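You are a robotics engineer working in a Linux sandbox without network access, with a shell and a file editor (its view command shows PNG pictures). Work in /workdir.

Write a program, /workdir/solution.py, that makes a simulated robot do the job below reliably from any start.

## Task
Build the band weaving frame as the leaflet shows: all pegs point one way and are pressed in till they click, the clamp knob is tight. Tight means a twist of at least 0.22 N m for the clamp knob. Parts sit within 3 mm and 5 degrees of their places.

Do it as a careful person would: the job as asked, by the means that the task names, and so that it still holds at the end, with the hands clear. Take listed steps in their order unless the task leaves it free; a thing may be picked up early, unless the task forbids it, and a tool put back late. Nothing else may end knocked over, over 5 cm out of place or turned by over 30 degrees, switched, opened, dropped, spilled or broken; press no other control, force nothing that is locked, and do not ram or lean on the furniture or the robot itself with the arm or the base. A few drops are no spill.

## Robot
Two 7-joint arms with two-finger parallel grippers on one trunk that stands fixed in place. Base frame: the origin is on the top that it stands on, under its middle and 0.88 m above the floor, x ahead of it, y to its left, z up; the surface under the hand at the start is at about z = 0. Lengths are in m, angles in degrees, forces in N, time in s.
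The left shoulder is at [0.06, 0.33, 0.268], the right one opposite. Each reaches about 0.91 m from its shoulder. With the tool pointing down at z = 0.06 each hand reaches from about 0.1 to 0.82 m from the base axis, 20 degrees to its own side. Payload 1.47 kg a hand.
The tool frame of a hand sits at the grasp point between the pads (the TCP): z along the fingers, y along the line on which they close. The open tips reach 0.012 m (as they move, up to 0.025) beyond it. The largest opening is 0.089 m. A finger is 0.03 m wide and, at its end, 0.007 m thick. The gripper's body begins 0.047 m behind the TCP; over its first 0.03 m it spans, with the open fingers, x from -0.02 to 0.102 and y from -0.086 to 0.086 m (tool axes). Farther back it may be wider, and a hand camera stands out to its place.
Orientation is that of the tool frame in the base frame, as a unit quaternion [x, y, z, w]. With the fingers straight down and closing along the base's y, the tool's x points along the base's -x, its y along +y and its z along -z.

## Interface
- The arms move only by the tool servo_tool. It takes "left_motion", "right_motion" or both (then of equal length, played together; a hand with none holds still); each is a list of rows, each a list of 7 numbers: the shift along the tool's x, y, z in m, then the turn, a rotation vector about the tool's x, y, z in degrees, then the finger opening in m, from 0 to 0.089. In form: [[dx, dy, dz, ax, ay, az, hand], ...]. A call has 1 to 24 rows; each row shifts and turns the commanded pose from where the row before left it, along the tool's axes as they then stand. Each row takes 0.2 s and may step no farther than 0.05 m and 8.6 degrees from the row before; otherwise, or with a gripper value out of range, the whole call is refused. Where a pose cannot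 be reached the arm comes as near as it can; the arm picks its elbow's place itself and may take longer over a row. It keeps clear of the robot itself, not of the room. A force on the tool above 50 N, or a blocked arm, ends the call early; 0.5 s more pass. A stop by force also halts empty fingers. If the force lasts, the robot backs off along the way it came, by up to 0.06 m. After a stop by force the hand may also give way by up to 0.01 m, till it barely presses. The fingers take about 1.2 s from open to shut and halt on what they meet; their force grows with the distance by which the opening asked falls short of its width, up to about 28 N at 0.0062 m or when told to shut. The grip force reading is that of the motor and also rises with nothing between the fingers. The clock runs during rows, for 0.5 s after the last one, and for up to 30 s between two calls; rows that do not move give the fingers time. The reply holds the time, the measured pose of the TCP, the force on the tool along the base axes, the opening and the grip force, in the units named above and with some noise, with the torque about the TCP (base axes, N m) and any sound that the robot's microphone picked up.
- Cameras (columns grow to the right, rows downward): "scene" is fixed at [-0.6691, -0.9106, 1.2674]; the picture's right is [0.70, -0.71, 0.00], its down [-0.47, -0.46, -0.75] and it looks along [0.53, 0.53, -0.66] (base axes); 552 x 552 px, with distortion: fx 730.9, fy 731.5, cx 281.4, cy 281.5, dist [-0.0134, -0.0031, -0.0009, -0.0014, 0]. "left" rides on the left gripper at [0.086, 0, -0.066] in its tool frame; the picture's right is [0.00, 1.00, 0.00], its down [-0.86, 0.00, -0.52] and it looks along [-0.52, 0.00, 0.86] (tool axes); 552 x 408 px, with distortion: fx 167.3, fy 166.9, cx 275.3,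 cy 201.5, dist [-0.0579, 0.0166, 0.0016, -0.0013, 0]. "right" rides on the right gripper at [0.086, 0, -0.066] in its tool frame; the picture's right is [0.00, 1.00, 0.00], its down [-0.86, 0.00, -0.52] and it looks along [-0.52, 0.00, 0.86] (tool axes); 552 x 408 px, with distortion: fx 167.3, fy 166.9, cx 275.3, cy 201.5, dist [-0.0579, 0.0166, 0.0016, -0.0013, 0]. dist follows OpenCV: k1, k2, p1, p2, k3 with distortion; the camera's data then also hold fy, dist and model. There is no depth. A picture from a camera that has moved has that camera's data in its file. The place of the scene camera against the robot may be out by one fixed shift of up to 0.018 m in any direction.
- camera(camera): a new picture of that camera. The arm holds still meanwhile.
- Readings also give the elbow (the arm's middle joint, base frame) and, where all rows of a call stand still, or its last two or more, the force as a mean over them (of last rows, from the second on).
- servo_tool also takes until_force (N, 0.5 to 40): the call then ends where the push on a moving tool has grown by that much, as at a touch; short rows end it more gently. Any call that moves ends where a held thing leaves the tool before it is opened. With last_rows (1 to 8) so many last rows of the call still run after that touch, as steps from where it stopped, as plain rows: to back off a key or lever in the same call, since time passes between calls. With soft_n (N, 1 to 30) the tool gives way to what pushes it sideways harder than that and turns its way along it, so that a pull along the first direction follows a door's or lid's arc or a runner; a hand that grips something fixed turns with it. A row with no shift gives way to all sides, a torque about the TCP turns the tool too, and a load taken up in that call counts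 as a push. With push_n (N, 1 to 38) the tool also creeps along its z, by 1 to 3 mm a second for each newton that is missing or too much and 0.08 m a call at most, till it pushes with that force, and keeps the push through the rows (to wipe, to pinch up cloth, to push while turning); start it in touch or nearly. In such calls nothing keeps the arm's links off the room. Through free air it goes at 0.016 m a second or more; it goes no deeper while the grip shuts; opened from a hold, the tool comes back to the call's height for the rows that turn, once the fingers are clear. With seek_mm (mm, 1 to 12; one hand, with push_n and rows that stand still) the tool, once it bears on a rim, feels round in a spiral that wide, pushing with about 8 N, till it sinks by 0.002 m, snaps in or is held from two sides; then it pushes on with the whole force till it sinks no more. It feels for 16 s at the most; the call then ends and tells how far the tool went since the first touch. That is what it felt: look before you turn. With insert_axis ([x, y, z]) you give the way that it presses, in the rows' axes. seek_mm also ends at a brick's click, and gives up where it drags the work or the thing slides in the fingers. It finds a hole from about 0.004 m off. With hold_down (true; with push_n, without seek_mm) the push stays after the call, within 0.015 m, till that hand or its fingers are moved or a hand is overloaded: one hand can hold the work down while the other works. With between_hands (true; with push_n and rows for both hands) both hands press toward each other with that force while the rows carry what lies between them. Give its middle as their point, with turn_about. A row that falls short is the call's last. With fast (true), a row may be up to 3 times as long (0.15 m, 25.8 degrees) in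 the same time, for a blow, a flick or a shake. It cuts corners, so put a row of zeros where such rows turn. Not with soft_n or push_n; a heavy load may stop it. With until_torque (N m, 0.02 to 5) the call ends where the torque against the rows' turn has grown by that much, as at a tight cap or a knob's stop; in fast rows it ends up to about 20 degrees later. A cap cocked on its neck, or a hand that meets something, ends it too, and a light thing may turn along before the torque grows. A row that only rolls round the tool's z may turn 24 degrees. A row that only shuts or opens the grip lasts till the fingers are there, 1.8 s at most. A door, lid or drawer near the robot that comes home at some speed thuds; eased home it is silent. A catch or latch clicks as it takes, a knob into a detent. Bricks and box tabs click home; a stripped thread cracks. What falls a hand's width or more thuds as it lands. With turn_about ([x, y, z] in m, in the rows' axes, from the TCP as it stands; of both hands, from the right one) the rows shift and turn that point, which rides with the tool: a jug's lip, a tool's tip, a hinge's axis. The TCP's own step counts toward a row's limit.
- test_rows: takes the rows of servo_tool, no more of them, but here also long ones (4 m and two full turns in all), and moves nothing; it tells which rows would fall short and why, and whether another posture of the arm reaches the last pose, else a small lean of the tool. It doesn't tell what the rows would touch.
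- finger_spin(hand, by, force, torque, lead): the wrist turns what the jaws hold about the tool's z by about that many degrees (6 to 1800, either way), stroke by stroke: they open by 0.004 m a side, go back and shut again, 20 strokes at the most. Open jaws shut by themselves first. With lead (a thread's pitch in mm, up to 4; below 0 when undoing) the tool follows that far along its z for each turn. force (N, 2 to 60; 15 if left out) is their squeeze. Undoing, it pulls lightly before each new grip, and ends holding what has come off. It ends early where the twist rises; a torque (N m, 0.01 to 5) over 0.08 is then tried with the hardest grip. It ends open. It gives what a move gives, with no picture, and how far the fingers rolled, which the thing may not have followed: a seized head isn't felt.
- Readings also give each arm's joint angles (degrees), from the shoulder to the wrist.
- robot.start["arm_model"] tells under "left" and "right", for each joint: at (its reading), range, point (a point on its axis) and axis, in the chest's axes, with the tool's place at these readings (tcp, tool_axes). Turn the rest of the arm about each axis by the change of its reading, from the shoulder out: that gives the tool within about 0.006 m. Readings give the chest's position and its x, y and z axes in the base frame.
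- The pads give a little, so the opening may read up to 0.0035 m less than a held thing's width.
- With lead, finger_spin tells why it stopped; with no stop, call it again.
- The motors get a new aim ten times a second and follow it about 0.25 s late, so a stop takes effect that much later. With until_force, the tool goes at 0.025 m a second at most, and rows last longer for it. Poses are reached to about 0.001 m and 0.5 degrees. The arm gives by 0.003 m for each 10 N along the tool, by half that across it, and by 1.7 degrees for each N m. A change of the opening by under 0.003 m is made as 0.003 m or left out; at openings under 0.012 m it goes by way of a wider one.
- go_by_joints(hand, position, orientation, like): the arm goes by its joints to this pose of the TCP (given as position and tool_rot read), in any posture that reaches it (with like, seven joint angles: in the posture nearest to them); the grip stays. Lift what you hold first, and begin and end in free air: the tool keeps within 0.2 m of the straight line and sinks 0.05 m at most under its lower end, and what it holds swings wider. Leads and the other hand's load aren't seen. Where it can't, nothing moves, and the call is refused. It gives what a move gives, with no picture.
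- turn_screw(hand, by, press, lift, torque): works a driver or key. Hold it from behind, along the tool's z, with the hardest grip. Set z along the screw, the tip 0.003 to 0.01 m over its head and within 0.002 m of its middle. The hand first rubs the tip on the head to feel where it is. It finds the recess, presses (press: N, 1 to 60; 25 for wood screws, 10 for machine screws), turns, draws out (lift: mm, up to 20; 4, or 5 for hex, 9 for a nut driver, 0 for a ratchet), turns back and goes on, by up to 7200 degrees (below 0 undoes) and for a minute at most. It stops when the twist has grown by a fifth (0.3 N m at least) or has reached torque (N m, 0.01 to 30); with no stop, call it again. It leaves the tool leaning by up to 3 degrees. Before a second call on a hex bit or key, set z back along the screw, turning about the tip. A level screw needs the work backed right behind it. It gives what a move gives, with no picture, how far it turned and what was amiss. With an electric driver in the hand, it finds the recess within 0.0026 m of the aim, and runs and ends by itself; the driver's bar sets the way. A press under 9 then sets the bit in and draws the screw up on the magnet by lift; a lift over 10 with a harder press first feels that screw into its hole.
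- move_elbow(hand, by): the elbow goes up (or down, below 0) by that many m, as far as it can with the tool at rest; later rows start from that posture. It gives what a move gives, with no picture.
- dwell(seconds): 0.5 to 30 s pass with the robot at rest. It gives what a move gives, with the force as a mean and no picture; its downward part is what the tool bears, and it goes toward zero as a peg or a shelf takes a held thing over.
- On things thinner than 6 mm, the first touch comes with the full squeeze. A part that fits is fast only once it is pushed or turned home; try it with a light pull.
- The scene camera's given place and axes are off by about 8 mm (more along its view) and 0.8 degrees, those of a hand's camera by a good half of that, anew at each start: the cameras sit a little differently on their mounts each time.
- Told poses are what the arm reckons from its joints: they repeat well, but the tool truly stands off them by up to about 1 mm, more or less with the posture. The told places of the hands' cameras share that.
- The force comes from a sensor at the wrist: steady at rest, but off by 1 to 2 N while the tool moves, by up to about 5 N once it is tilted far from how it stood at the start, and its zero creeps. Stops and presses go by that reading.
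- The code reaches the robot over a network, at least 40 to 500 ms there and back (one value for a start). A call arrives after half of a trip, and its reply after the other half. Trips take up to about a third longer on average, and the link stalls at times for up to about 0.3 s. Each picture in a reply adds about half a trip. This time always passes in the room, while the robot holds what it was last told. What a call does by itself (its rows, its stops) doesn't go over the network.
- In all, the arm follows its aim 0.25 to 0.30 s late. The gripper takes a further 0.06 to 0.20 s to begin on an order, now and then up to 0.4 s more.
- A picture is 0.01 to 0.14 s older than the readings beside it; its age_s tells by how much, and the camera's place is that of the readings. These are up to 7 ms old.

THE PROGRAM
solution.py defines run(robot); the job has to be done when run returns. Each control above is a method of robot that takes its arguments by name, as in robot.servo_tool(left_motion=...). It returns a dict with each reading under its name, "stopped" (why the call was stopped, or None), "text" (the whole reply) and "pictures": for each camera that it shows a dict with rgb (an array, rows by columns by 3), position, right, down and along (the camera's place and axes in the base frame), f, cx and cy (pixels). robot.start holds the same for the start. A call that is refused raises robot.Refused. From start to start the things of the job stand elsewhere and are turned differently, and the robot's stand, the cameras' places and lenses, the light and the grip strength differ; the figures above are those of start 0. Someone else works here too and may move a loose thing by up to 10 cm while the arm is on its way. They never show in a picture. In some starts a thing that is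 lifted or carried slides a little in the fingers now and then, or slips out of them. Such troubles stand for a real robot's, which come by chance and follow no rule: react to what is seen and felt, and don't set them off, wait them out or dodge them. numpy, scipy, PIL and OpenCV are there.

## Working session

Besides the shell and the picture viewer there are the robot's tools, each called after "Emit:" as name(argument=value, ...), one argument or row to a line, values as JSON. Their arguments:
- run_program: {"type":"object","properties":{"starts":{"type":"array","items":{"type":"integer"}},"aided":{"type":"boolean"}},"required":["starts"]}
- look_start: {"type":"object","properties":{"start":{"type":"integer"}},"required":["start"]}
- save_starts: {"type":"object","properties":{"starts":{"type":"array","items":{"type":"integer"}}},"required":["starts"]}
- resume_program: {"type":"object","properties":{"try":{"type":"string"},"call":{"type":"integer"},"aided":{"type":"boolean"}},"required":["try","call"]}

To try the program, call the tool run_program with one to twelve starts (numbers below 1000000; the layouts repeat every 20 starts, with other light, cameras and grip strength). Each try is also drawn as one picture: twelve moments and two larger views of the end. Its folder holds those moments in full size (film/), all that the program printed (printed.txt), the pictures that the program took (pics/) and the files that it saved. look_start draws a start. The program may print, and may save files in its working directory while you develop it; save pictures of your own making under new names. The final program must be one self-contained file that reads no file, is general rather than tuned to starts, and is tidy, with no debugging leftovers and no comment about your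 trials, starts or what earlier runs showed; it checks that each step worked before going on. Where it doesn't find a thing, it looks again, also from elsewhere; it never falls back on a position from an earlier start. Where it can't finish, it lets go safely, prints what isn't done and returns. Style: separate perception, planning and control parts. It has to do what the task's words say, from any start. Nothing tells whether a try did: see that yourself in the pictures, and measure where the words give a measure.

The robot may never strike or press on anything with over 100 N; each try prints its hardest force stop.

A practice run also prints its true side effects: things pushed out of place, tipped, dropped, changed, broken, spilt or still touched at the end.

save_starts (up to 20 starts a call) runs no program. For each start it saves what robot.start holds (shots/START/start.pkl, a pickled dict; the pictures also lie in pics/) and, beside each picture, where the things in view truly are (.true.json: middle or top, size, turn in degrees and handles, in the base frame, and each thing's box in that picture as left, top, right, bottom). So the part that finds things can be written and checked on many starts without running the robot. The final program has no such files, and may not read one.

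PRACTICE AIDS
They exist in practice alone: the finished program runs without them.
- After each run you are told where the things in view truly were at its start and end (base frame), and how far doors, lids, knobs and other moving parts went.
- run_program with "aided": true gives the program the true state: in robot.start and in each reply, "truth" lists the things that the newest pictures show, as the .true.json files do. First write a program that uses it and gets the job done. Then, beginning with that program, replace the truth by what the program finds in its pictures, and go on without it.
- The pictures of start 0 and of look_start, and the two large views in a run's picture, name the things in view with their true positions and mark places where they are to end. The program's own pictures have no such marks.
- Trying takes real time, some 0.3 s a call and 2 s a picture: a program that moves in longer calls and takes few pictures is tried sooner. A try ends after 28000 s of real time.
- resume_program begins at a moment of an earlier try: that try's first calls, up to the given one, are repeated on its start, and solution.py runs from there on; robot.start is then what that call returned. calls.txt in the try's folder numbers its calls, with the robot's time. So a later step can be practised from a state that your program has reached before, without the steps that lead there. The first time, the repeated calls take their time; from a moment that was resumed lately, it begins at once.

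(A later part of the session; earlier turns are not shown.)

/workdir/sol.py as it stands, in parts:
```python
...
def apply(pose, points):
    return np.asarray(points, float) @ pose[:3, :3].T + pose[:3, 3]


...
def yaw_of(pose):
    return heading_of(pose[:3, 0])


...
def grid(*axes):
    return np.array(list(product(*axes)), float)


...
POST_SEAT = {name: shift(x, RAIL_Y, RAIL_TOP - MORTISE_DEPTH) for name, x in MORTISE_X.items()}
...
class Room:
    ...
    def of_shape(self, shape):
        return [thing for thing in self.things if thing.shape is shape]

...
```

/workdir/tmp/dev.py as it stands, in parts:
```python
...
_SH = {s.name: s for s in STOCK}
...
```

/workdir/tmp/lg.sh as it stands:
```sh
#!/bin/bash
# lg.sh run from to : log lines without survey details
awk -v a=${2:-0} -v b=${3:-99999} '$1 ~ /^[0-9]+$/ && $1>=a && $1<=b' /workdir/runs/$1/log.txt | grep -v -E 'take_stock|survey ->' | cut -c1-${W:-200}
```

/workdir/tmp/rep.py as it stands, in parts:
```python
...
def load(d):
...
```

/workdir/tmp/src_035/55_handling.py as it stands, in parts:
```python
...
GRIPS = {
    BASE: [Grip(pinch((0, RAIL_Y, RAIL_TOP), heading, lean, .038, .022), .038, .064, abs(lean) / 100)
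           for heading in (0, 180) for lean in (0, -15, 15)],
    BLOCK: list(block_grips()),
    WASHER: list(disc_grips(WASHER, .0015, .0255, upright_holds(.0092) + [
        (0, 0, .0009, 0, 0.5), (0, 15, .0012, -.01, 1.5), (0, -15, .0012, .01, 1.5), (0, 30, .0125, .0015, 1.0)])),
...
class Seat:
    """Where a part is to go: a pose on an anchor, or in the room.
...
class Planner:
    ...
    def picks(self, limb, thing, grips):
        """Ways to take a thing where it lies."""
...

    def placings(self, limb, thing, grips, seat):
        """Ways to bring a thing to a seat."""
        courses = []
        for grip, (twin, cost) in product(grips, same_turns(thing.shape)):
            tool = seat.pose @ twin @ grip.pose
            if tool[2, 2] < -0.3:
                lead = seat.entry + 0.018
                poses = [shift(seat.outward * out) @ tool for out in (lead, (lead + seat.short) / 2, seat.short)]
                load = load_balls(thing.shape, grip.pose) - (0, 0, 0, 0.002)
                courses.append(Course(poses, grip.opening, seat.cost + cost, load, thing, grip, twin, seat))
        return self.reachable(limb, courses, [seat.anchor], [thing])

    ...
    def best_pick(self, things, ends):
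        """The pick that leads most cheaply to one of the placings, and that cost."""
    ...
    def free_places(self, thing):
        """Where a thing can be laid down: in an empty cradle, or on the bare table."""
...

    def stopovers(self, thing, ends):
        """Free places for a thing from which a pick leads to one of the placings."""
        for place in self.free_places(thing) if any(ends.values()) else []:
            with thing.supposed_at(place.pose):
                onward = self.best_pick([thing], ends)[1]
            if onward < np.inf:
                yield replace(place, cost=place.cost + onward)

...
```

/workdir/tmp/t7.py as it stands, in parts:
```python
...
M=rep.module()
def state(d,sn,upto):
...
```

```bash
cd /workdir && cat src/50_planning.py | sed -n 1,235p
```

```text
# ======================================================================================
# Planning
# ======================================================================================

TRAVEL_GAP, WIDE_MARGIN, BETWEEN_LINKS = 0.014, 0.022, 0.02
LEAST_AGILITY = 0.032
REST = np.array([-62.0, -30, 0, 118, 0, 92, 0])
JOINT_WEIGHT = np.array([1, 1, 0.7, 0.8, 0.5, 0.5, 0.3])


@dataclass(eq=False)
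class Limb:
    """What the planner knows of an arm; what it holds rides on it. Its trail lists the postures
    that it has lately come through."""
    chain: Chain
    joints: np.ndarray
    width: float
    pose: np.ndarray
    trail: list = field(default_factory=list)

    @property
    def hand(self):
        return self.chain.hand

    def balls(self):
        centres, tool = self.chain.body(self.joints)
        hand = np.vstack([HOUSING_BALLS, finger_balls(self.width)])
        return np.vstack([np.c_[centres[0], self.chain.radii],
                          np.c_[apply(tool[0], hand[:, :3]), hand[:, 3]]])


class Room:
    """All that stands in the way: things, the clutter about them, and the robot.

    Postures at which an arm has had trouble are shunned from then on.
    """

    def __init__(self, limbs):
        self.limbs = limbs
        self.things, self.lost = [], []
        self.shunned = {limb: np.empty((0, 7)) for limb in limbs.values()}
        self.clutter = Clutter(limbs)

    def of_shape(self, shape):
        return [thing for thing in self.things if thing.shape is shape]

    def lose(self, thing):
        """Takes a thing off the list, and keeps in mind where it was last."""
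        thing.put(thing.pose)
        self.things.remove(thing)
        self.lost.append(thing)

    def shun(self, course):
        if course is not None:
            self.shunned[course.limb] = np.vstack([self.shunned[course.limb], course.joints[-1]])

    def other(self, limb):
        return next(other for other in self.limbs.values() if other is not limb)

    def standing(self):
        return [thing for thing in self.things if not isinstance(thing.carrier, Limb)]

    def held_by(self, limb):
        return next((thing for thing in self.things if thing.carrier is limb), None)

    def load_of(self, limb):
        held = self.held_by(limb)
        return None if held is None else load_balls(held.shape, inverse(held.offset))

    def gap(self, centres, radii, things, floor=True):
        """The least gap from each set of balls to the table, the clutter and the things."""
        gaps = np.minimum(centres[..., 2] if floor else 1.0, self.clutter.gap(centres)) - radii
        radii = np.broadcast_to(radii, gaps.shape)
        for thing in things:
            local = apply(inverse(thing.pose), centres)
            near = box_distance(local, thing.shape.low, thing.shape.high) - radii < 0.04
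            if near.any():
                gaps[near] = np.minimum(gaps[near], thing.shape.distance(local[near]) - radii[near])
        return np.minimum(gaps.min(-1), 0.04)

    def hand_gap(self, tools, width, load=None, touched=(), without=()):
        """The gap around a hand at these poses; its fingers may meet the touched things."""
        things = [thing for thing in self.standing() if thing not in without]
        others = [thing for thing in things if thing not in touched]
        sets = [(HOUSING_BALLS + (0, 0, 0, 0.002), things), (finger_balls(width), others)]
        if load is not None:
            sets.append((load, others))
        return np.min([self.gap(spread(tools, balls), balls[:, 3], among) for balls, among in sets], 0)

    def arm_gap(self, limb, joints, width, load=None, without=(), partner=None):
        """The gap around an arm's links, and from its hand and load to the robot; partner gives
        the other arm's balls, if it is not to stay as it is."""
        centres, tools = limb.chain.body(joints)
        links, radii = limb.chain.links, limb.chain.radii
        things = [thing for thing in self.standing() if thing not in without]
        gaps = self.gap(centres[:, links > 2], radii[links > 2] + 0.004, things)
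        hand = np.vstack([HOUSING_BALLS[::3], HOUSING_BALLS[48:], finger_balls(width)[::2]]
                         + ([] if load is None else [load]))
        hand_centres = spread(tools, hand)
        partner = self.other(limb).balls() if partner is None else partner
        fixed, limbs = np.vstack([STAND_BALLS, partner]), partner[partner[:, 3] >= radii.min()]
        moving = np.concatenate([centres[:, links > 1], hand_centres], 1)
        pairs = [(moving, np.r_[radii[links > 1], hand[:, 3]], fixed[None, :, :3], fixed[:, 3] + 0.004),
                 (centres[:, links > 1], radii[links > 1], limbs[None, :, :3], limbs[:, 3] + BETWEEN_LINKS),
                 (centres[:, links > 4], radii[links > 4] - 0.012, centres[:, links < 3], radii[links < 3]),
                 (hand_centres, hand[:, 3], centres[:, links < 6], radii[links < 6])]
        for a, a_radii, b, b_radii in pairs:
            square = (a * a).sum(-1)[:, :, None] + (b * b).sum(-1)[:, None] - 2 * a @ b.transpose(0, 2, 1)
            apart = np.sqrt(np.maximum(square, 0)) - a_radii[:, None] - b_radii
            gaps = np.minimum(gaps, apart.min((1, 2)))
        return gaps


def spread(tools, balls):
    return np.einsum('nij,kj->nki', tools[:, :3, :3], balls[:, :3]) + tools[:, None, :3, 3]


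def load_balls(shape, grip):
    """A held part's balls in the tool's frame; grip is the tool's pose in the part's."""
    return np.c_[apply(inverse(grip), shape.balls[:, :3]), shape.balls[:, 3]]


@dataclass(eq=False)
class Course:
    """A hand's straight way from a hover pose in free air to its work, the last pose."""
    poses: list
    width: float
    cost: float = 0.0
    load: np.ndarray = None
    thing: Thing = None
    grip: object = None
    twin: np.ndarray = None
    seat: object = None
    limb: Limb = None
    joints: np.ndarray = None

    def tool_at(self, out):
        """The tool's pose that has the held thing so far out of its seat, as both are known now."""
        return shift(self.seat.outward * out) @ self.seat.pose @ self.twin @ inverse(self.thing.offset)

    @property
    def out(self):
        return (place_of(self.limb.pose) - place_of(self.tool_at(0))) @ self.seat.outward

    def swept(self):
        """The arm's balls at its work and just before."""
        return np.vstack([replace_posture(self.limb, joints, self.width).balls() for joints in self.joints[[1, -1]]])


def replace_posture(limb, joints, width):
    return Limb(limb.chain, np.array(joints, float), width, limb.chain.pose(joints))


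def posture_cost(chain, joints):
    """Higher near the joints' ends, at full stretch, with the elbow aside and with the wrist bent back."""
    slack = np.minimum(joints - chain.low, chain.high - joints) - JOINT_MARGIN
    cramped = np.maximum(0, 1 - slack / (25, 25, 25, 8, 25, 15, 20)) ** 2
    stiff = np.maximum(0, 2.5 - 2 * chain.agility(joints.reshape(-1, 7)) / LEAST_AGILITY).reshape(joints.shape[:-1])
    return (0.6 * cramped.sum(-1) + 0.8 * stiff + 0.3 * (joints[..., 2] / 60) ** 2 + 0.1 * (joints[..., 4] / 90) ** 2
            + 0.7 * np.clip((20 - joints[..., 5]) / 20, 0, 1))


def workable(room, limb, courses, touched=(), without=(), partner=None):
    """Those of the courses that the arm can follow clear of everything, cheapest first."""
    chain, kept = limb.chain, []
    for course in courses:
        poses = np.array(course.poses)
        span = np.linalg.norm(poses[:, :3, 3] - 0.247 * poses[:, :3, 2] - chain.shoulder, axis=1)
        if span.max() > 0.73 or span.min() < 0.12:
            continue
        if room.hand_gap(poses, course.width, course.load, touched, without).min() < 0:
            continue
        hovers = np.array([shift(0, 0, rise) @ poses[0] for rise in np.arange(0, 0.17, 0.02)])
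        gaps = room.hand_gap(hovers, course.width, course.load, (), without)
        first = int(np.argmax(gaps >= TRAVEL_GAP))
        if gaps[first] >= TRAVEL_GAP and gaps[:first + 1].min() > 0:
            kept.append(replace(course, poses=[hovers[first], *course.poses]))
    if not kept:
        return []
    seeds = np.array([chain.seeds(course.poses[-1]) for course in kept])
    owner = np.repeat(np.arange(len(kept)), seeds.shape[1])
    poses = np.array([course.poses for course in kept])
    joints, reached = chain.solve(poses[owner, -1], seeds.reshape(-1, 7))
    _, distinct = np.unique(np.c_[owner, np.round(joints / 20)][reached], axis=0, return_index=True)
    owner, track = owner[reached][distinct], joints[reached][distinct][:, None]
    for k in range(poses.shape[1] - 2, -1, -1):
        if len(owner):
            joints, reached = chain.solve(poses[owner, k], track[:, 0], settle=False)
            reached &= abs(joints - track[:, 0]).max(1) < 45
            owner, track = owner[reached], np.concatenate([joints[:, None], track], 1)[reached]
    found = []
    for index in np.unique(owner):
        course, tracks = kept[index], track[owner == index]
        gaps = room.arm_gap(limb, tracks.reshape(-1, 7), course.width, course.load, without, partner)
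        gaps = gaps.reshape(len(tracks), -1)
        costs = posture_cost(chain, tracks).max(1) + 1.2 * np.maximum(0, 1 - gaps.min(1) / 0.03) ** 1.5
        costs += 0.8 * (abs(tracks[:, -1:] - room.shunned[limb]).max(2) < 12).sum(1)
        costs[(gaps.min(1) < 0.003) | (gaps[:, 0] < 0.008)] = np.inf
        if np.isfinite(costs.min()):
            found.append(replace(course, limb=limb, joints=tracks[costs.argmin()],
                                 cost=course.cost + costs.min()))
    return sorted(found, key=lambda course: course.cost)


def spans(a, b):
    """The lengths of the ways from each of the postures a to each of b."""
    return np.linalg.norm((a[:, None] - b) * JOINT_WEIGHT, axis=2)


class Pathfinder:
    """Finds postures that lead an arm to a goal, keeping a wide margin where there is room for one."""

    def __init__(self, room, limb, goal, rng, barred=()):
        self.room, self.limb, self.rng, self.barred = room, limb, rng, barred
        self.load, self.margin = room.load_of(limb), WIDE_MARGIN
        self.ends = np.array([limb.joints, goal])
        self.end_gaps = self.gaps(self.ends)
        self.agility = min(LEAST_AGILITY, 0.8 * limb.chain.agility(self.ends).min())

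    def gaps(self, joints):
        room, limb = self.room, self.limb
        tools = limb.chain.frames(joints)[:, 7] @ limb.chain.tool
        return np.min([0.6 - tools[:, 2, 3], 0.15 - tools[:, 2, 2], room.hand_gap(tools, limb.width, self.load),
                       room.arm_gap(limb, joints, limb.width, self.load)], 0)

    def clear(self, joints):
        """Which postures keep the margin, or near the ends as much of it as the ends allow."""
        away = abs(joints[:, None] - self.ends).max(2)
        fine = self.gaps(joints) >= np.minimum(self.margin, (self.end_gaps - 0.004 + 0.0005 * away).min(1))
        if self.load is not None:
            fine &= self.limb.chain.agility(joints) > self.agility
        for posture in self.barred:
            fine &= abs(joints - posture).max(1) > 5
```

```bash
cd /workdir/tmp && cat t7.py | head -40; ls ../runs/035_start59/s*.pkl | head -12; sed -n '/^class Clutter/,$p' ../src/40_perception.py
```

```text
import rep,numpy as np,sys,time,pickle,glob,cv2
M=rep.module()
def state(d,sn,upto):
    rec=rep.load(d); S=pickle.load(open(f'/workdir/runs/{d}/s{sn:04d}.pkl','rb'))
    last=[r for n,name,kw,r in rec if n<=upto and isinstance(r,dict) and name!='camera'][-1]
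    class Rb: start=dict(last,**S['start']); Refused=ValueError
    job=M.Job(Rb); al=[M.Thing(M._SH[n],o) for n,o,c in S['things']]
    for t,(n,o,c) in zip(al,S['things']): t.carrier=None if c is None else job.control.arms[c] if isinstance(c,str) else al[c]
    k=len(al)-S['nlost']; job.room.things,job.room.lost=al[:k],al[k:]
    for a,m in job.scout.mounts.items(): m.offset=S['mounts'][a.hand]
    job.room.clutter.heights,job.room.clutter.near=S['heights'],S['near']; job.scout.calibrated=job.surveyed=True
    M._log=print; M._S['job']=job; M._S['truth']=last.get('truth',[])
    return job,rec
if __name__=='__main__':
    job,rec=state('027_start4',98,109); arm=job.control.arms['left']
    for n,name,kw,r in rec:
        if 104<=n<=110 or 160<=n<=170:
            if name=='go_by_joints':
                q=np.array([kw['like']]); print(n,kw['hand'],q[0].round(),np.round(kw['position'],3),'got',r if isinstance(r,str) else np.round(r[kw['hand']+'_joint angles']),round(job.room.arm_gap(arm,q,.052)[0]*1e3))
    job,rec=state('027_start4',210,176); arm=job.control.arms['left']; print(arm.joints,job.room.held_by(arm))
    for seed in range(4):
        t0=time.time()
        try: print(np.round(M.plan_path(job.room,arm,np.array([29,17,1,115,31,94,29.]),np.random.default_rng(seed))).tolist())
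        except M.Trouble as e: print(e)
        print(time.time()-t0)
../runs/035_start59/s0084.pkl
../runs/035_start59/s0150.pkl
../runs/035_start59/s0172.pkl
../runs/035_start59/s0214.pkl
../runs/035_start59/s0270.pkl
../runs/035_start59/s0319.pkl
../runs/035_start59/s0368.pkl
../runs/035_start59/s0423.pkl
../runs/035_start59/s0459.pkl
../runs/035_start59/s0528.pkl
../runs/035_start59/s0598.pkl
../runs/035_start59/s0679.pkl
class Clutter:
    """How high unknown things reach over the table, from where the pictures show it bare.

    Near the robot, and where the arms stood, nothing is taken to be higher than TALLEST.
    Farther out, what is unseen or tall may go on up to the ceiling.
    """
    CELL = 0.008
    ORIGIN = np.array([-0.1, -0.88, 0.0])
    SIZE = (105, 221, int((TALLEST + 0.115) / CELL))

    def __init__(self, limbs):
        self.points = self.ORIGIN + self.CELL * np.moveaxis(np.indices(self.SIZE), 0, -1)
        x, y = self.points[:, :, 0, 0], self.points[:, :, 0, 1]
        self.near = (x < 0.36) | ((abs(y) < 0.46) & (x < 0.66))
        for limb in limbs.values():
            self.near |= np.hypot(x - limb.pose[0, 3], y - limb.pose[1, 3]) < 0.19
        self.heights = np.full(self.SIZE[:2], TALLEST)
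        self.distance = None

    def carve(self, views, things):
        """Takes the heights anew: no higher than the lines of sight allow and the outlines need."""
        self.heights = np.full(self.SIZE[:2], TALLEST)
        sights = [(view, *self.sight_floors(view, things)) for view in views]
        for view, floors, _ in sights:
            doubtful = self.points[..., 2] < self.heights[..., None]
            points = self.points[doubtful]
            pixels, seen = view.sees(points)
            free = np.zeros(self.SIZE, bool)
            free[doubtful] = seen & (points[:, 2] >= ndimage.map_coordinates(
                floors, pixels.T[::-1] / 2, order=0, cval=np.inf))
            self.heights = np.minimum(self.heights, np.where(free, self.points[..., 2], TALLEST).min(-1))
        self.heights[self.heights <= self.CELL] = 0
        for thing in things:
            self.heights[self.footprint(thing)] = 0
        roof = cv2.dilate(self.heights, np.ones((3, 3)))
        blobs, count = ndimage.label(roof)
        needed = np.zeros(count + 1)
        for view, _, strange in sights:
            rays = view.rays[strange] @ view.pose[:3, :3].T
            rays, levels = rays[rays[:, 2] < -0.35], self.points[0, 0, :, 2]
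            along = view.eye[:2] + (rays[:, :2] / rays[:, 2:])[:, None] * (levels - view.eye[2])[:, None]
            i, j = np.clip(np.round((along - self.ORIGIN[:2]) / self.CELL), 0, np.subtract(self.SIZE[:2], 1)
                           ).astype(int).transpose(2, 0, 1)
            inside = levels < roof[i, j]
            first = inside.argmax(1)
            met = blobs[i, j][np.arange(len(rays)), first] * inside.any(1)
            for blob in np.unique(met):
                needed[blob] = max(needed[blob], np.percentile(levels[first[met == blob]], 97))
        needed[blobs[self.heights == TALLEST]] = TALLEST
        self.heights = np.minimum(self.heights, needed[blobs] + 0.018)
        self.distance = None

    @staticmethod
    def sight_floors(view, things):
        """The height down to which each pixel's line of sight is free, and the pixels that
        show neither the table nor a known thing nor the robot."""
        bare = cv2.morphologyEx((view.colours['table'] > 76).astype(np.uint8), cv2.MORPH_CLOSE, np.ones((3, 3)))
        bare = cv2.erode(bare, np.ones((2, 2)))[::2, ::2] > 0
        floors, strange = np.where(bare, 0, np.inf), ~bare & (view.depth[::2, ::2] > 1)
        for thing in things:
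            local = inverse(thing.pose) @ view.pose
            alike = sum(view.colours[colour][::2, ::2] / 255 for colour, _ in thing.shape.skin) > 0.5
            for low, high in thing.shape.solids[:3]:
                enter, leave = box_passage(local[:3, 3], view.rays @ local[:3, :3].T, low - 0.003, high + 0.003)
                met = (0 < enter) & (enter < leave)
                strange &= ~met
                height = view.eye[2] + enter * (view.rays @ view.pose[2, :3])
                floors = np.where(met & alike & ~bare, np.where(floors < 1, np.maximum(floors, height), height), floors)
        return floors, strange

    def footprint(self, thing):
        """The cells under and right beside a thing."""
        cells = np.round((apply(thing.pose, thing.shape.corners) - self.ORIGIN) / self.CELL).astype(np.int32)
        cover = np.zeros(self.SIZE[:2], np.uint8)
        cv2.fillConvexPoly(cover, cv2.convexHull(cells[:, [1, 0]].copy()), 1)
        return cv2.dilate(cover, np.ones((3, 3))) > 0

    def gap(self, points):
        """The distance of points from the clutter, below zero inside it."""
        if self.distance is None:
            heights = np.where(~self.near & (self.heights > 0.1), np.inf, self.heights)
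            solid = self.points[..., 2] < heights[..., None]
            self.distance = self.CELL * np.where(solid, 0.5 - ndimage.distance_transform_edt(solid),
                                                 ndimage.distance_transform_edt(~solid) - 0.5)
        cells = np.moveaxis((points - self.ORIGIN) / self.CELL, -1, 0)
        return ndimage.map_coordinates(self.distance, cells, order=1, mode='nearest')
```

```bash
cd /workdir/tmp && cat > t34.py <<'EOF'
from t7 import *
def plot(job,fn):
    room=job.room; H=room.clutter.heights; C=room.clutter
    im=cv2.applyColorMap(np.clip(H/0.2*255,0,255).astype(np.uint8),cv2.COLORMAP_JET); im[H==0]=255
    sc=5; im=cv2.resize(im,None,fx=sc,fy=sc,interpolation=cv2.INTER_NEAREST)
    for t in room.things:
        for lo,hi in t.shape.solids[:2]:
            c=(M.apply(t.pose,M.grid(*np.array([lo,hi]).T))-C.ORIGIN)/C.CELL*sc+sc/2
            cv2.polylines(im,[cv2.convexHull(np.round(c[:,[1,0]]).astype(np.int32))],True,(0,0,0),1)
    cv2.imwrite(fn,im[::-1,::-1])
if __name__=='__main__':
    d,sn=sys.argv[1],int(sys.argv[2])
    job,rec=state(d,sn,sn); plot(job,'m.png')
    for t in job.room.things: print(t.shape.name,(t.middle*1e3).round(),round(M.yaw_of(t.pose)),t.carrier and t.carrier.shape.name)
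EOF
python3 t34.py 035_start59 214
```

```text
base [311. -20.  53.] 100 None
leaflet [512.  47. 133.] -90 None
tray [269. 313.  13.] -89 None
tall post [ 324. -340.   10.] -85 None
short post [273. -47. 120.] 100 base
tension block [314. 219.  32.] -89 None
dark peg [210. 383.  25.] -89 None
warp peg [211. 337.  25.] -90 None
warp peg [211. 428.  25.] -89 None
warp peg [331. 338.  24.] -90 None
warp peg [330. 384.  24.] -90 None
warp peg [330. 430.  24.] -89 None
warp peg [331. 292.  24.] -89 None
clamp knob [201. 208.  19.] -89 None
washer [200. 278.  19.] -88 None
```

View /workdir/tmp/m.png

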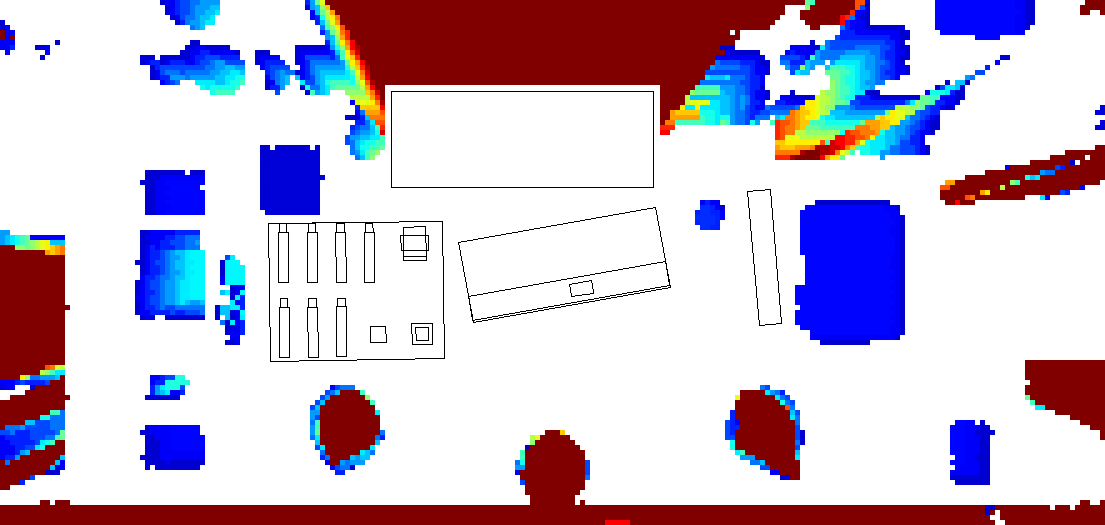

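```bash
cd /workdir/tmp && cat > t35.py <<'EOF'
from t7 import *
d,sn=sys.argv[1],int(sys.argv[2]); name=sys.argv[3]
job,rec=state(d,sn,sn); P=job.planner; room=job.room
th=room.of_shape(M._SH[name])[0]
seat=M.Seat(M.POST_SEAT[name],job.base,M.MORTISE_DEPTH) if 'post' in name else M.Seat(M.BLOCK_SEAT,job.base,M.STUD_TOP-M.RAIL_TOP)
G=M.GRIPS[th.shape]
ends=P.ends(th,seat)
for limb,pl in ends.items():
    print(limb.hand,'placings',[(G.index(c.grip),round(c.cost,1)) for c in pl])
    print(limb.hand,'picks',[(G.index(c.grip),round(c.cost,1)) for c in P.picks(limb,th,G)])
t0=time.time(); fp=P.free_places(th); print('free',len(fp),time.time()-t0)
so=list(M.islice(P.stopovers(th,ends),120)); print('stopovers',len(so),time.time()-t0)
for s in so[:120:6]: print((M.apply(s.pose,th.shape.middle)*1e3).round(),round(M.yaw_of(s.pose)),round(s.cost,1),round(P.best_pick([th],P.ends(th,s))[1],1))
print(time.time()-t0)
EOF
python3 t35.py 035_start59 214 "tall post"; python3 t35.py 035_start59 423 "tall post" | head -4; sed -n '/^def post_grips/,/^def peg/p' ../src/55_handling.py >/dev/null; W=200 ./lg.sh 035_start59 423 460 | grep -v "step ->" | cut -c1-200
```

```text
left placings [(15, np.float64(0.0)), (14, np.float64(0.0)), (2, np.float64(0.0)), (41, np.float64(0.0)), (1, np.float64(0.0)), (0, np.float64(0.0)), (4, np.float64(0.0)), (28, np.float64(0.0)), (3, np.float64(0.0)), (27, np.float64(0.0)), (26, np.float64(0.0)), (6, np.float64(0.1)), (8, np.float64(0.1)), (40, np.float64(0.2)), (12, np.float64(0.2)), (5, np.float64(0.3)), (39, np.float64(0.9)), (43, np.float64(0.9)), (42, np.float64(1.2)), (45, np.float64(1.3)), (47, np.float64(1.7)), (44, np.float64(1.9)), (51, np.float64(2.0))]
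left picks [(36, np.float64(2.3)), (33, np.float64(2.3))]
right placings [(41, np.float64(0.0)), (2, np.float64(0.0)), (1, np.float64(0.0)), (0, np.float64(0.0)), (4, np.float64(0.0)), (15, np.float64(0.0)), (28, np.float64(0.0)), (6, np.float64(0.0)), (3, np.float64(0.0)), (27, np.float64(0.0)), (14, np.float64(0.0)), (26, np.float64(0.0)), (40, np.float64(0.0)), (8, np.float64(0.1)), (12, np.float64(0.1)), (5, np.float64(0.2)), (39, np.float64(0.7))]
right picks [(35, np.float64(0.3)), (33, np.float64(0.3)), (36, np.float64(0.9)), (37, np.float64(1.1)), (34, np.float64(2.1)), (38, np.float64(2.2)), (31, np.float64(2.3))]
free 132 0.20121383666992188
stopovers 111 24.35542583465576
[ 270. -290.   10.] -120 0.7 inf
[ 240. -260.   10.] 60 1.6 inf
[ 210. -230.   10.] -120 0.9 inf
[ 180. -230.   10.] -120 0.9 inf
[ 180. -200.   10.] 0 0.9 inf
[ 180. -170.   10.] -150 1.2 inf
[ 180. -140.   10.] 180 2.4 inf
[ 210. -290.   10.] -120 1.0 inf
[ 330. -320.   10.] 90 3.3 inf
[ 240. -230.   10.] 60 1.5 inf
[ 210. -200.   10.] 180 2.1 inf
[180. -50.  10.] 0 2.6 inf
[ 180. -260.   10.] 30 1.7 inf
[ 300. -350.   10.] 90 5.0 inf
[ 180. -350.   10.] -30 1.6 inf
[ 240. -290.   10.] -90 1.3 inf
[ 390. -320.   10.] 90 1.8 inf
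[180. -80.  10.] -150 2.5 inf
[180.  40.  10.] 180 2.6 inf
29.202738046646118
left placings [(15, np.float64(0.0)), (14, np.float64(0.0)), (2, np.float64(0.0)), (41, np.float64(0.0)), (1, np.float64(0.0)), (0, np.float64(0.0)), (4, np.float64(0.0)), (28, np.float64(0.0)), (3, np.float64(0.0)), (27, np.float64(0.0)), (26, np.float64(0.0)), (6, np.float64(0.1)), (8, np.float64(0.1)), (40, np.float64(0.2)), (12, np.float64(0.2)), (5, np.float64(0.2)), (39, np.float64(0.9)), (43, np.float64(1.0)), (42, np.float64(1.2)), (45, np.float64(1.3)), (47, np.float64(1.7)), (44, np.float64(1.9)), (51, np.float64(2.0))]
left picks [(10, np.float64(2.3)), (7, np.float64(2.3))]
right placings [(41, np.float64(0.0)), (2, np.float64(0.0)), (1, np.float64(0.0)), (0, np.float64(0.0)), (4, np.float64(0.0)), (15, np.float64(0.0)), (28, np.float64(0.0)), (6, np.float64(0.0)), (3, np.float64(0.0)), (27, np.float64(0.0)), (14, np.float64(0.0)), (26, np.float64(0.0)), (40, np.float64(0.1)), (8, np.float64(0.1)), (12, np.float64(0.1)), (5, np.float64(0.2)), (39, np.float64(0.7))]
right picks [(5, np.float64(0.2)), (12, np.float64(0.3)), (10, np.float64(0.3)), (7, np.float64(0.9)), (8, np.float64(1.1)), (3, np.float64(2.0)), (11, np.float64(2.1)), (9, np.float64(2.2))]
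 423    846 === STEP the tall post
 423    846 first_pick -> g5 right c0.18 at[ 364 -337   30] z[-0.34, -0.03, -0.94] q[ -1   7   0 145  -3  48  -3]  [1.1s]
 435    871 recheck tall post err[ 0.5 -0.1  0.1] yaw -85.2/-85.0 tilt 0 ev90/90,0.98
 437    874 recheck tall post err[0.4 0.  0.3] yaw -85.2/-85.0 tilt 0 ev90/90,0.98
 439    879 feel -> right left[-0.3 -0.  -0.3] F[ 0.1 -0.7  0.5] [0.0s]
 442    887 onward -> right c0.17 at[269  89 177] z[-0.93, -0.16, -0.34] q[  44   49    0   70   38  121 -145] [0.0s]
 446    894 side_views -> 17 left c2.53 at[316 239 196] z[-0.38, -0.66, -0.64] q[-12 -12   0 143  35  88  35] [1.7s]
 450    900    views ['80/84', '69/76'] side mount [-1.  -0.2 -0.6]
 450    900 sight -> tall post err[-0.7  1.   0.7] yaw 99.8/100.0 tilt 90 ev69/76,0.82 slid[-0.5  1.   0.6] [-0.1  0.1  0.1] | base err[-0.7  0.1 -0.4] yaw 99.9/100.0 tilt 0 ev192/198,0.59 [0.6s]
 451    902 slide_in 
 456    912   feel -> right left[-0.3 -0.7 -2.8] F[ 0.2 -0.5  0.4] [0.0s]
 456    912 slide_in -> out 0.8 F[ 0.2 -0.5  0.4] [0.0s]
 458    917 feel -> right left[ 0.5  0.  -0.2] F[ 0.2 -0.7  0. ] [0.0s]
 459    917 in_place -> True tall post err[-0.7  0.4 -0. ] yaw 100.0/100.0 tilt 90 ev75/82,0.84 [0.3s]
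 459    917 === STEP peg 1 of the short post
 459    917 first_pick -> g4 right c0.53 at[321 292  38] z[0.21, 0.0, -0.98] q[  70   50    1   76  -15   51 -101]  [4.8s]
```

```bash
cd /workdir && sed -n '1,/^class Clutter/p' src/40_perception.py
```

```text
# ======================================================================================
# Perception: parts are proposed by their colours and placed by their edges
# ======================================================================================

# Redness, blueness and lightness against the table's colour, in logs: mean and spread.
COLOURS = {
    'table': ((.02, 0, -.05), (.085, .035, .4)),
    'red wood': ((.81, -.27, -.5), (.08, .08, .38)),
    'pale wood': ((.54, -.26, 0), (.05, .055, .3)),
    'dark wood': ((.58, -.1, -.8), (.07, .055, .28)),
    'brass': ((.58, -.48, -.4), (.09, .13, .35)),
    'black': ((.39, .04, -1.1), (.045, .04, .28)),
    'grey': ((.35, .03, -.25), (.045, .035, .17)),
    'paper': ((.41, -.01, .15), (.04, .04, .2))}
EDGE_STEP = 0.07
SURE = 0.68
GLEAMING = 0.55  # Brass that mirrors the room counts as this much brass.
TALLEST = 0.29
FLOORS = (0.0, TRAY_TOP, PLATE_TOP, RAIL_TOP, RAIL_TOP + BLOCK_HEIGHT)

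# How far a thing may be from where it is thought to be: m along and degrees about x, y, z.
ON_ITS_FLOOR = (.01, .01, .0005, .1, .1, 8)
ANYHOW = (.01, .01, .008, 8, 8, 8)
IN_THE_FINGERS = (.004, .001, .004, .6, 5, .6)
SLID_DOWN = (.0004, .001, .004, .6, 3, .6)
IN_ITS_MORTISE = (.0003, .0003, .001, 0.7, 0.7, 0.4)
ON_ITS_SEAT = (.003, .003, .003, 2, 2, 2)
BETWEEN_THE_ARMS = (.0012, .0012, .0012, .2, .2, .2)
MOUNT_PLAY = (.005, .005, .005, .6, .6, .6)


@dataclass(eq=False)
class Mount:
    """How a camera truly sits, against its told place."""
    offset: np.ndarray


class View:
    """A hand camera's picture, and how far it sees before the robot is in the way."""

    def __init__(self, picture, mount, limb, limbs):
        self.mount = mount
        self.told = shift(picture['position'])
        self.told[:3, :3] = Rotation.from_matrix(
            np.array([picture['right'], picture['down'], picture['along']]).T).as_matrix()
        self.focal = np.array([picture['f'], picture['fy']])
        self.centre = np.array([picture['cx'], picture['cy']])
        self.distortion = np.array(picture['dist'], float)
        rgb = np.asarray(picture['rgb'], np.float32)
        self.size = np.array(rgb.shape[1::-1])
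        self.light = np.log(rgb + 25)
        pixels = np.moveaxis(np.indices(rgb[::2, ::2, 0].shape)[::-1], 0, -1) * 2.0
        plane = cv2.undistortPoints(((pixels - self.centre) / self.focal).reshape(-1, 1, 2), np.eye(3), self.distortion)
        self.rays = unit(np.dstack([plane.reshape(pixels.shape), np.ones(pixels.shape[:2])])).astype(np.float32)
        self.depth = self.robot_depth(limb, limbs)
        self.colours = self.classify(rgb)

    @property
    def pose(self):
        return self.told @ self.mount.offset

    @property
    def eye(self):
        return place_of(self.pose)

    def robot_depth(self, limb, limbs):
        rays, depth = self.rays, np.full(self.rays.shape[:2], 9.0)
        in_tool = inverse(limb.pose) @ self.pose
        for low, high in gripper_boxes(limb.width):
            enter, leave = box_passage(in_tool[:3, 3], rays @ in_tool[:3, :3].T, np.array(low), np.array(high))
            depth = np.where((0 < enter) & (enter < leave), np.minimum(depth, enter), depth)
        balls = np.vstack([STAND_BALLS] + [other.balls()[:len(LINK_BALLS) if other is limb else None]
                                           for other in limbs.values()])
        for centre, radius in zip(apply(inverse(self.pose), balls[:, :3]), balls[:, 3]):
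            along = rays @ centre
            hit = (along > radius) & (centre @ centre - along ** 2 < radius ** 2)
            depth[hit] = np.minimum(depth[hit], along[hit] - radius / 2)
        depth = cv2.erode(depth, np.ones((2, 2)))
        return cv2.resize(depth, tuple(self.size), interpolation=cv2.INTER_NEAREST).astype(np.float32)

    def classify(self, rgb):
        """For each colour, how surely each pixel shows it, from 0 to 255."""
        red, green, blue = np.log(cv2.GaussianBlur(rgb, (0, 0), 0.7) + 12).transpose(2, 0, 1)
        traits = np.stack([red - green, blue - green, (red + green + blue) / 3], -1)
        table = (traits[..., 0] < -0.2) & (abs(traits[..., 1] + 0.05) < 0.2) & (self.depth > 1)
        traits -= np.median(traits[table], 0) if table.sum() > 300 else (-0.39, -0.08, 5.0)
        likely = {name: np.exp(-0.5 * (((traits - mean) / spread) ** 2).sum(-1))
                  for name, (mean, spread) in COLOURS.items()}
        rivals = 0.25 * sum(likely.values()) + 0.005
        return {name: (255 * value / (0.75 * value + rivals)).astype(np.uint8) for name, value in likely.items()}

    def project(self, points):
        """Pixels of points in the room; those far outside the picture stay outside it."""
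        local = apply(inverse(self.pose), points)
        x, y = (local[..., axis] / np.maximum(local[..., 2], 1e-4) for axis in (0, 1))
        square = np.minimum(x * x + y * y, 6.0)
        k1, k2, p1, p2, k3 = self.distortion
        scale = 1 + square * (k1 + square * (k2 + square * k3))
        bent = np.where(square < 6.0, 1.0, 0.0)
        return np.stack([x * scale + bent * (2 * p1 * x * y + p2 * (square + 2 * x * x)),
                         y * scale + bent * (2 * p2 * x * y + p1 * (square + 2 * y * y))], -1) * self.focal + self.centre

    def read(self, image, pixels):
        """An image's values at pixels, zero outside it."""
        return ndimage.map_coordinates(image, [pixels[..., 1], pixels[..., 0]], np.float32, order=1)

    def shows(self, colour, pixels):
        return self.read(self.colours[colour], pixels) / 255

    def sees(self, points, things=(), own=None):
        """The points' pixels, and which of them neither the robot nor a thing hides."""
        pixels, eye = self.project(points), self.eye
        seen = self.read(self.depth, pixels) > np.linalg.norm(points - eye, axis=-1)
        for thing in things:
            if seen.any() and passes_near(thing, points[seen], eye):
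                back = inverse(thing.pose)
                seen[seen] = ~thing.shape.hides(apply(back, points[seen]), apply(back, eye),
                                                -0.0004 if thing is own else -0.0008)
        return pixels, seen

    def find_edges(self, thing, things, reach):
        """For the thing's edge points that show: the points, the pixels of the steps in colour
        found within reach, the normals there and whether a step was found."""
        edges = thing.shape.edges_from(apply(inverse(thing.pose), self.eye))
        points = apply(thing.pose, edges[:, :3])
        pixels, seen = self.sees(points, things, thing)
        seen &= (np.minimum(pixels, self.size - pixels) > reach + 3).all(1)
        edges, points, pixels = edges[seen], points[seen], pixels[seen]
        along = unit(self.project(apply(thing.pose, edges[:, :3] + 1e-4 * edges[:, 3:])) - pixels)
        normals = along[:, ::-1] * (1, -1)
        steps = np.arange(-reach - 1, reach + 1.01, 0.5)
        scan = pixels[:, None] + steps[:, None] * normals[:, None]
        profile = np.stack([sum(self.read(self.light[..., channel], scan + side * along[:, None])
                                for side in (-1, 0, 1)) / 3 for channel in range(3)], -1)
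        slope = np.linalg.norm(profile[:, 2:] - profile[:, :-2], axis=-1)
        before, here, after = slope[:, :-2], slope[:, 1:-1], slope[:, 2:]
        clear = self.read(self.depth, scan[:, 2:-2]) > np.linalg.norm(points - self.eye, axis=1)[:, None]
        peaks = here * ((here >= before) & (here > after) & (here > EDGE_STEP) & clear)
        best = np.arange(len(pixels)), (np.sqrt(peaks) * np.exp(-0.5 * (steps[2:-2] / reach) ** 2)).argmax(1)
        offset = steps[2:-2][best[1]] + 0.25 * (before - after)[best] / np.minimum(
            (before - 2 * here + after)[best], -1e-9)
        return edges[:, :3], pixels + offset[:, None] * normals, normals, peaks[best] > 0


def passes_near(thing, points, eye):
    enter, leave = ball_passage(points - thing.middle, eye - points, thing.shape.size / 2)
    return (np.maximum(enter, 0) < np.minimum(leave, 1)).any()


def play_of(thing, spread):
    """A thing's freedom in a fit: about its middle if it is loose, else about its seat."""
    return thing, shift(thing.middle) if thing.carrier is None else thing.pose, spread


def play_in_hand(thing):
    """A held thing's freedom, and the slides in the fingers to try a fit from. A disc is too small to
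    be placed along the line of sight, so it is taken to have slid downward, if at all."""
    tool = thing.carrier.pose
    if thing.shape in DISCS:
        frame, spread = flat(*thing.middle, heading_of(tool[:3, 1]) - 90), SLID_DOWN
        slides = product([0], (0, -0.004, -0.008), range(-60, 61, 12))
    else:
        frame, spread = tool, IN_THE_FINGERS
        slides = product((-0.008, 0, 0.008), (0, 0.008), range(-30, 31, 10))
    return (thing, frame, spread), [frame @ shift(x, 0, z) @ turn('y', tilt) @ inverse(frame) for x, z, tilt in slides]


def fit(views, things, plays, reaches=(6, 4, 3, 2, 1.5)):
    """Moves the plays' things, and camera mounts among them, till their edges meet the pictures'."""
    spread = np.concatenate([np.r_[play[:3], np.radians(play[3:])] for _, _, play in plays])
    moved = np.zeros(len(spread))
    shown = [thing for thing in things if any(thing.rides_on(target) for target, _, _ in plays)]
    for reach in reaches:
        found = [(view, thing, *view.find_edges(thing, things, reach)) for view in views for thing in shown]
        for _ in range(3):
            normal, pull = np.diag(spread ** -2.0), -moved / spread ** 2
            for view, thing, local, pixels, normals, good in found:
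                points = apply(thing.pose, local[good])
                nudged = view.project(points + np.vstack([np.zeros(3), 1e-5 * np.eye(3)])[:, None])
                miss, *others = ((nudged - pixels[good]) * normals[good]).sum(-1)
                slope = (np.array(others) - miss).T / 1e-5
                jacobian = np.zeros((len(points), len(spread)))
                for k, (target, frame, _) in enumerate(plays):
                    if target is view.mount or thing.rides_on(target):
                        sign, frame = (-1, view.pose) if target is view.mount else (1, frame)
                        jacobian[:, 6 * k:6 * k + 6] = sign * np.hstack(
                            [slope @ frame[:3, :3], np.cross(points - frame[:3, 3], slope) @ frame[:3, :3]])
                weighted = jacobian.T / (1 + (miss / (reach / 4)) ** 2) / max(1.0, reach / 3) ** 2
                normal += weighted @ jacobian
                pull -= weighted @ miss
            step = np.linalg.solve(normal, pull)
            moved += step
            for (target, frame, _), part in zip(plays, step.reshape(-1, 6)):
                change = shift(part[:3]) @ spin(part[3:])
                if isinstance(target, Mount):
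                    target.offset = target.offset @ change
                else:
                    target.put(frame @ change @ inverse(frame) @ target.pose, target.carrier)


@dataclass
class Evidence:
    """How many of a thing's edge points were looked for and found, how closely they lie in sum,
    and how its colours agree."""
    sought: int
    found: int
    closeness: float
    colour: float

    @property
    def agreement(self):
        return self.found / max(self.sought, 8) * min(1.0, 0.2 + self.colour)

    @property
    def weight(self):
        return (2 * self.closeness - self.sought) * self.colour


def evidence(thing, views, things):
    misses, colours = [], []
    others = [other for other in things if other is not thing]
    for view in views:
        local, found, normals, good = view.find_edges(thing, others + [thing], 1.5)
        misses.extend(np.where(good, ((view.project(apply(thing.pose, local)) - found) * normals).sum(1), np.inf))
        for colour, points in thing.shape.skin:
            pixels, seen = view.sees(apply(thing.pose, points), others)
            colours.extend(view.shows(colour, pixels[seen]))
    colour = max(float(np.mean(colours)) if colours else 0.0, GLEAMING * (thing.shape is WASHER))
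    return Evidence(len(misses), int(np.isfinite(misses).sum()), float(np.exp(-0.4 * np.square(misses)).sum()), colour)


def sure_of(shape):
    """The agreement that bears a thing out; other things may well hide some of a large one."""
    return 0.8 * SURE if shape.large else SURE


def best_views(views, thing, count):
    """Those views that show a thing best: whole, near and from above."""
    inner = apply(thing.pose, thing.shape.inner)
    worth = [view.sees(inner)[1].mean() ** 3 * unit(view.eye - thing.middle)[2] / np.linalg.norm(view.eye - thing.middle)
             for view in views]
    return [views[k] for k in np.argsort(worth)[::-1][:count] if worth[k] > 0]


def floor_under(x, y, things):
    """The height of the tray, the base or the block on its rail at a spot, else that of the table."""
    tops = [0.0]
    for thing in things:
        boxes = {TRAY: 1, BASE: 2, BLOCK: int(thing.carrier is not None)}.get(thing.shape, 0)
        spot = apply(inverse(thing.pose), (x, y, 0))[:2]
        tops += [thing.pose[2, 3] + high[2] for low, high in thing.shape.boxes[:boxes]
                 if box_distance(spot, low[:2], high[:2]) < 0]
    return max(tops)


def proposals(shape, views, things, window, count):
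    """Poses within a window, clear of the things, at which the shape's colours fit the pictures."""
    cell = float(np.clip(shape.size / 45, 0.002, 0.006))
    border = int(shape.size / 2 / cell) + 8
    xs, ys = (np.arange(low - border * cell, high + border * cell, cell) for low, high in np.reshape(window, (2, 2)))
    plane = np.stack(np.meshgrid(xs, ys, [0.0], indexing='ij'), -1)[:, :, 0]
    layers = {}

    def layer(colour, height):
        level = round(height / (2 * cell))
        if (colour, level) not in layers:
            points, total, weights = plane + UP * level * 2 * cell, 0, 1e-6
            for view in views:
                pixels, seen = view.sees(points)
                away = view.eye - points
                weight = seen * (away[..., 2] / (away ** 2).sum(-1)) ** 4
                total, weights = total + weight * view.shows(colour, pixels), weights + weight
            layers[colour, level] = (total / weights).astype(np.float32)
        return layers[colour, level]

    floors = FLOORS[:1 if shape.large else None if shape in DISCS else 3]
    peaks = []
    for rest, floor in product(shape.rests, floors):
        pose = shape.lying(rest, 0, 0, 0, floor)
        half = abs(apply(pose, shape.corners)).max(0) + 2.5 * cell
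        halo = outline([(x * half[0], y * half[1], floor + 0.005) for x, y in SQUARE])[::2, :3]
        if shape is LEAFLET:
            halo = apply(pose, (shape.edges[:, :3] - shape.middle) * 1.12 + shape.middle)
        marks = [(colour, apply(pose, points), 1 / len(shape.skin)) for colour, points in shape.skin]
        marks.append((shape.skin[0][0], halo, -0.8))
        for yaw in shape.yaws(rest, 15 if shape in DISCS else 6):
            score = np.zeros((len(xs) - 2 * border, len(ys) - 2 * border), np.float32)
            for colour, points, weight in marks:
                for x, y, z in apply(turn('z', yaw), points):
                    i, j = border + round(x / cell), border + round(y / cell)
                    score += weight / len(points) * layer(colour, z)[i:i + score.shape[0], j:j + score.shape[1]]
            tops = np.argwhere((score == cv2.dilate(score, np.ones((9, 9)))) & (score > 0.25))
            peaks += [(score[i, j], xs[i + border], ys[j + border], yaw, rest, floor) for i, j in tops]
    poses = []
    for _, x, y, yaw, rest, floor in sorted(peaks, key=lambda peak: -peak[0])[:3000]:
        pose = shape.lying(rest, x, y, yaw, floor if len(floors) == 1 else floor_under(x, y, things))
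        if all(np.linalg.norm(apply(pose, shape.middle) - apply(other, shape.middle)) > 8 * cell
               or angle_between(pose, other) > 30 for other in poses) and not overlaps(Thing(shape, pose), things):
            poses.append(pose)
            if len(poses) == count:
                break
    return poses


def likely_poses(shape, things):
    """Where the tray keeps a part of that shape, and where the frame takes it."""
    seats = {TRAY: {BLOCK: [shift(BLOCK_REST)], WASHER: [shift(WASHER_STAND)], KNOB: [shift(KNOB_REST)],
                    **dict.fromkeys(PEGS, [shift(cradle) for cradle in CRADLES])},
             BASE: {BLOCK: [BLOCK_SEAT], WASHER: [WASHER_SEAT], KNOB: [shift(0, 0, THREAD) @ KNOB_SEAT],
                    **{POSTS[name]: [seat] for name, seat in POST_SEAT.items()}},
             **{POSTS[name]: dict.fromkeys(PEGS, [peg_seat(height) for height in HOLES[name]]) for name in POSTS}}
    return [thing.pose @ seat for thing in things for seat in seats.get(thing.shape, {}).get(shape, [])]


def overlaps(thing, others):
    """Whether much of a thing would lie within one of the others."""
    inner = apply(thing.pose, thing.shape.inner)
    return any(np.mean(other.shape.distance(apply(inverse(other.pose), inner)) < 0) > 0.25 for other in others
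               if np.linalg.norm(other.middle - thing.middle) < (other.shape.size + thing.shape.size) / 2)


def lookalikes(thing):
    """Things that would show much the same outline: it turned over or end for end, or the other post."""
    shape = thing.shape
    if shape not in (*POSTS.values(), *PEGS):
        return []
    turns = [np.eye(4)] + [turn(axis, 180) for axis in ('z' if shape in PEGS else 'xyz')]
    return [Thing(other, thing.pose @ shift(shape.middle + UP * along) @ half_turn @ shift(-other.middle))
            for other in ([shape] if shape in PEGS else POSTS.values()) for half_turn in turns
            for along in {other.middle[2] - shape.middle[2], shape.middle[2] - other.middle[2]}]


def identify(thing, views, things):
    """The thing, or a lookalike of it that the pictures bear out better."""
    others = [other for other in things if other is not thing]
    best, most = thing, evidence(thing, views, others).weight + 2
    for rival in lookalikes(thing):
        fit(views, others + [rival], [play_of(rival, ON_ITS_FLOOR)], (3, 1.5))
        weight = evidence(rival, views, others).weight
        if weight > most:
            best, most = rival, weight
    return best


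def settle(thing, views, things):
    """Fits a loose thing as it rests, or lying clearly otherwise if the pictures bear that out far better."""
    others = [other for other in things if other is not thing]
    large = thing.shape.large
    fit(views, others + [thing], [play_of(thing, ON_ITS_FLOOR)], (9, 7, 5, 4, 3, 2, 1.5)[0 if large else 2:])
    seen = evidence(thing, views, others)
    if not large and seen.agreement > 0.25:
        free = Thing(thing.shape, thing.pose)
        fit(views, others + [free], [play_of(free, ANYHOW)])
        freely = evidence(free, views, others)
        otherwise = free.pose[2, :3] @ thing.pose[2, :3] < np.cos(np.radians(4)) or abs(free.middle - thing.middle)[2] > 0.008
        if (otherwise and freely.closeness / max(freely.sought, 1) > seen.closeness / max(seen.sought, 1) + 0.1
                and apply(free.pose, thing.shape.edges[:, :3])[:, 2].min() > -0.004):
            thing.put(free.pose)
            return freely
    return seen


def has_moved(thing, views, things):
    """Whether views that show a loose thing's place well speak against its being there."""
    seen = evidence(thing, views, things)
    if seen.sought < 16 or seen.found > 0.75 * seen.sought or np.linalg.norm(thing.middle - views[0].eye) > 0.3:
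        return False
    was = thing.pose
    with thing.supposed_at(was):
        fit(views, things, [play_of(thing, ON_ITS_FLOOR)])
        return evidence(thing, views, things).agreement < 0.6 * SURE or gap_between(thing.pose, was) > 0.008


def best_fitting(shape, poses, views, things, view_count=3):
    """Fits the shape from each pose; gives the thing that the pictures bear out best, if any."""
    fitted = []
    for pose in poses:
        thing = Thing(shape, pose)
        near = best_views(views, thing, view_count)
        if near:
            seen = settle(thing, near, things)
            if seen.agreement > 0.8 * sure_of(shape) and not overlaps(thing, things):
                fitted.append((seen.weight, thing, near))
    tried = []
    for _, thing, near in sorted(fitted, key=lambda entry: -entry[0]):
        if not overlaps(thing, tried):
            thing = identify(thing, near, things)
            if thing.shape is shape and evidence(thing, near, things).agreement > sure_of(shape):
                return thing
            tried.append(thing)
    return None


def search(shape, views, things, window, view_count=3):
    """A thing of that shape within the window (x0, x1, y0, y1), other than the known things."""
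    return best_fitting(shape, proposals(shape, views, things, window, 8 if shape.large else 20),
                        views, things, view_count)


class Clutter:
```

```bash
cd /workdir/tmp && cat > t36.py <<'EOF'
import pickle,glob,sys,numpy as np
for d in sys.argv[1:]:
  for run in sorted(glob.glob(f'/workdir/runs/{d}_start*')):
    out=[]
    for f in sorted(glob.glob(run+'/s*.pkl')):
        S=pickle.load(open(f,'rb'))
        for n,o,c in S['things']:
            if 'post' in n and c is None and abs(o[2,2])<.5 and o[2,1]>-.9: out.append((S['n'],n,o[2,:3].round(1).tolist(),o[:2,2].round(1).tolist()))
    if out: print(run,out)
EOF
python3 t36.py 029 030 031 032 033 034 035
```

```text
/workdir/runs/035_start59 [(84, 'tall post', [0.0, 1.0, 0.0], [-1.0, -0.1]), (150, 'tall post', [0.0, 1.0, 0.0], [-1.0, -0.1]), (172, 'tall post', [0.0, 1.0, 0.0], [-1.0, -0.1]), (214, 'tall post', [0.0, 1.0, 0.0], [-1.0, -0.1]), (270, 'tall post', [-0.0, 1.0, -0.0], [1.0, 0.1]), (319, 'tall post', [-0.0, 1.0, -0.0], [1.0, 0.1]), (368, 'tall post', [0.0, 1.0, 0.0], [-1.0, -0.1])]
```

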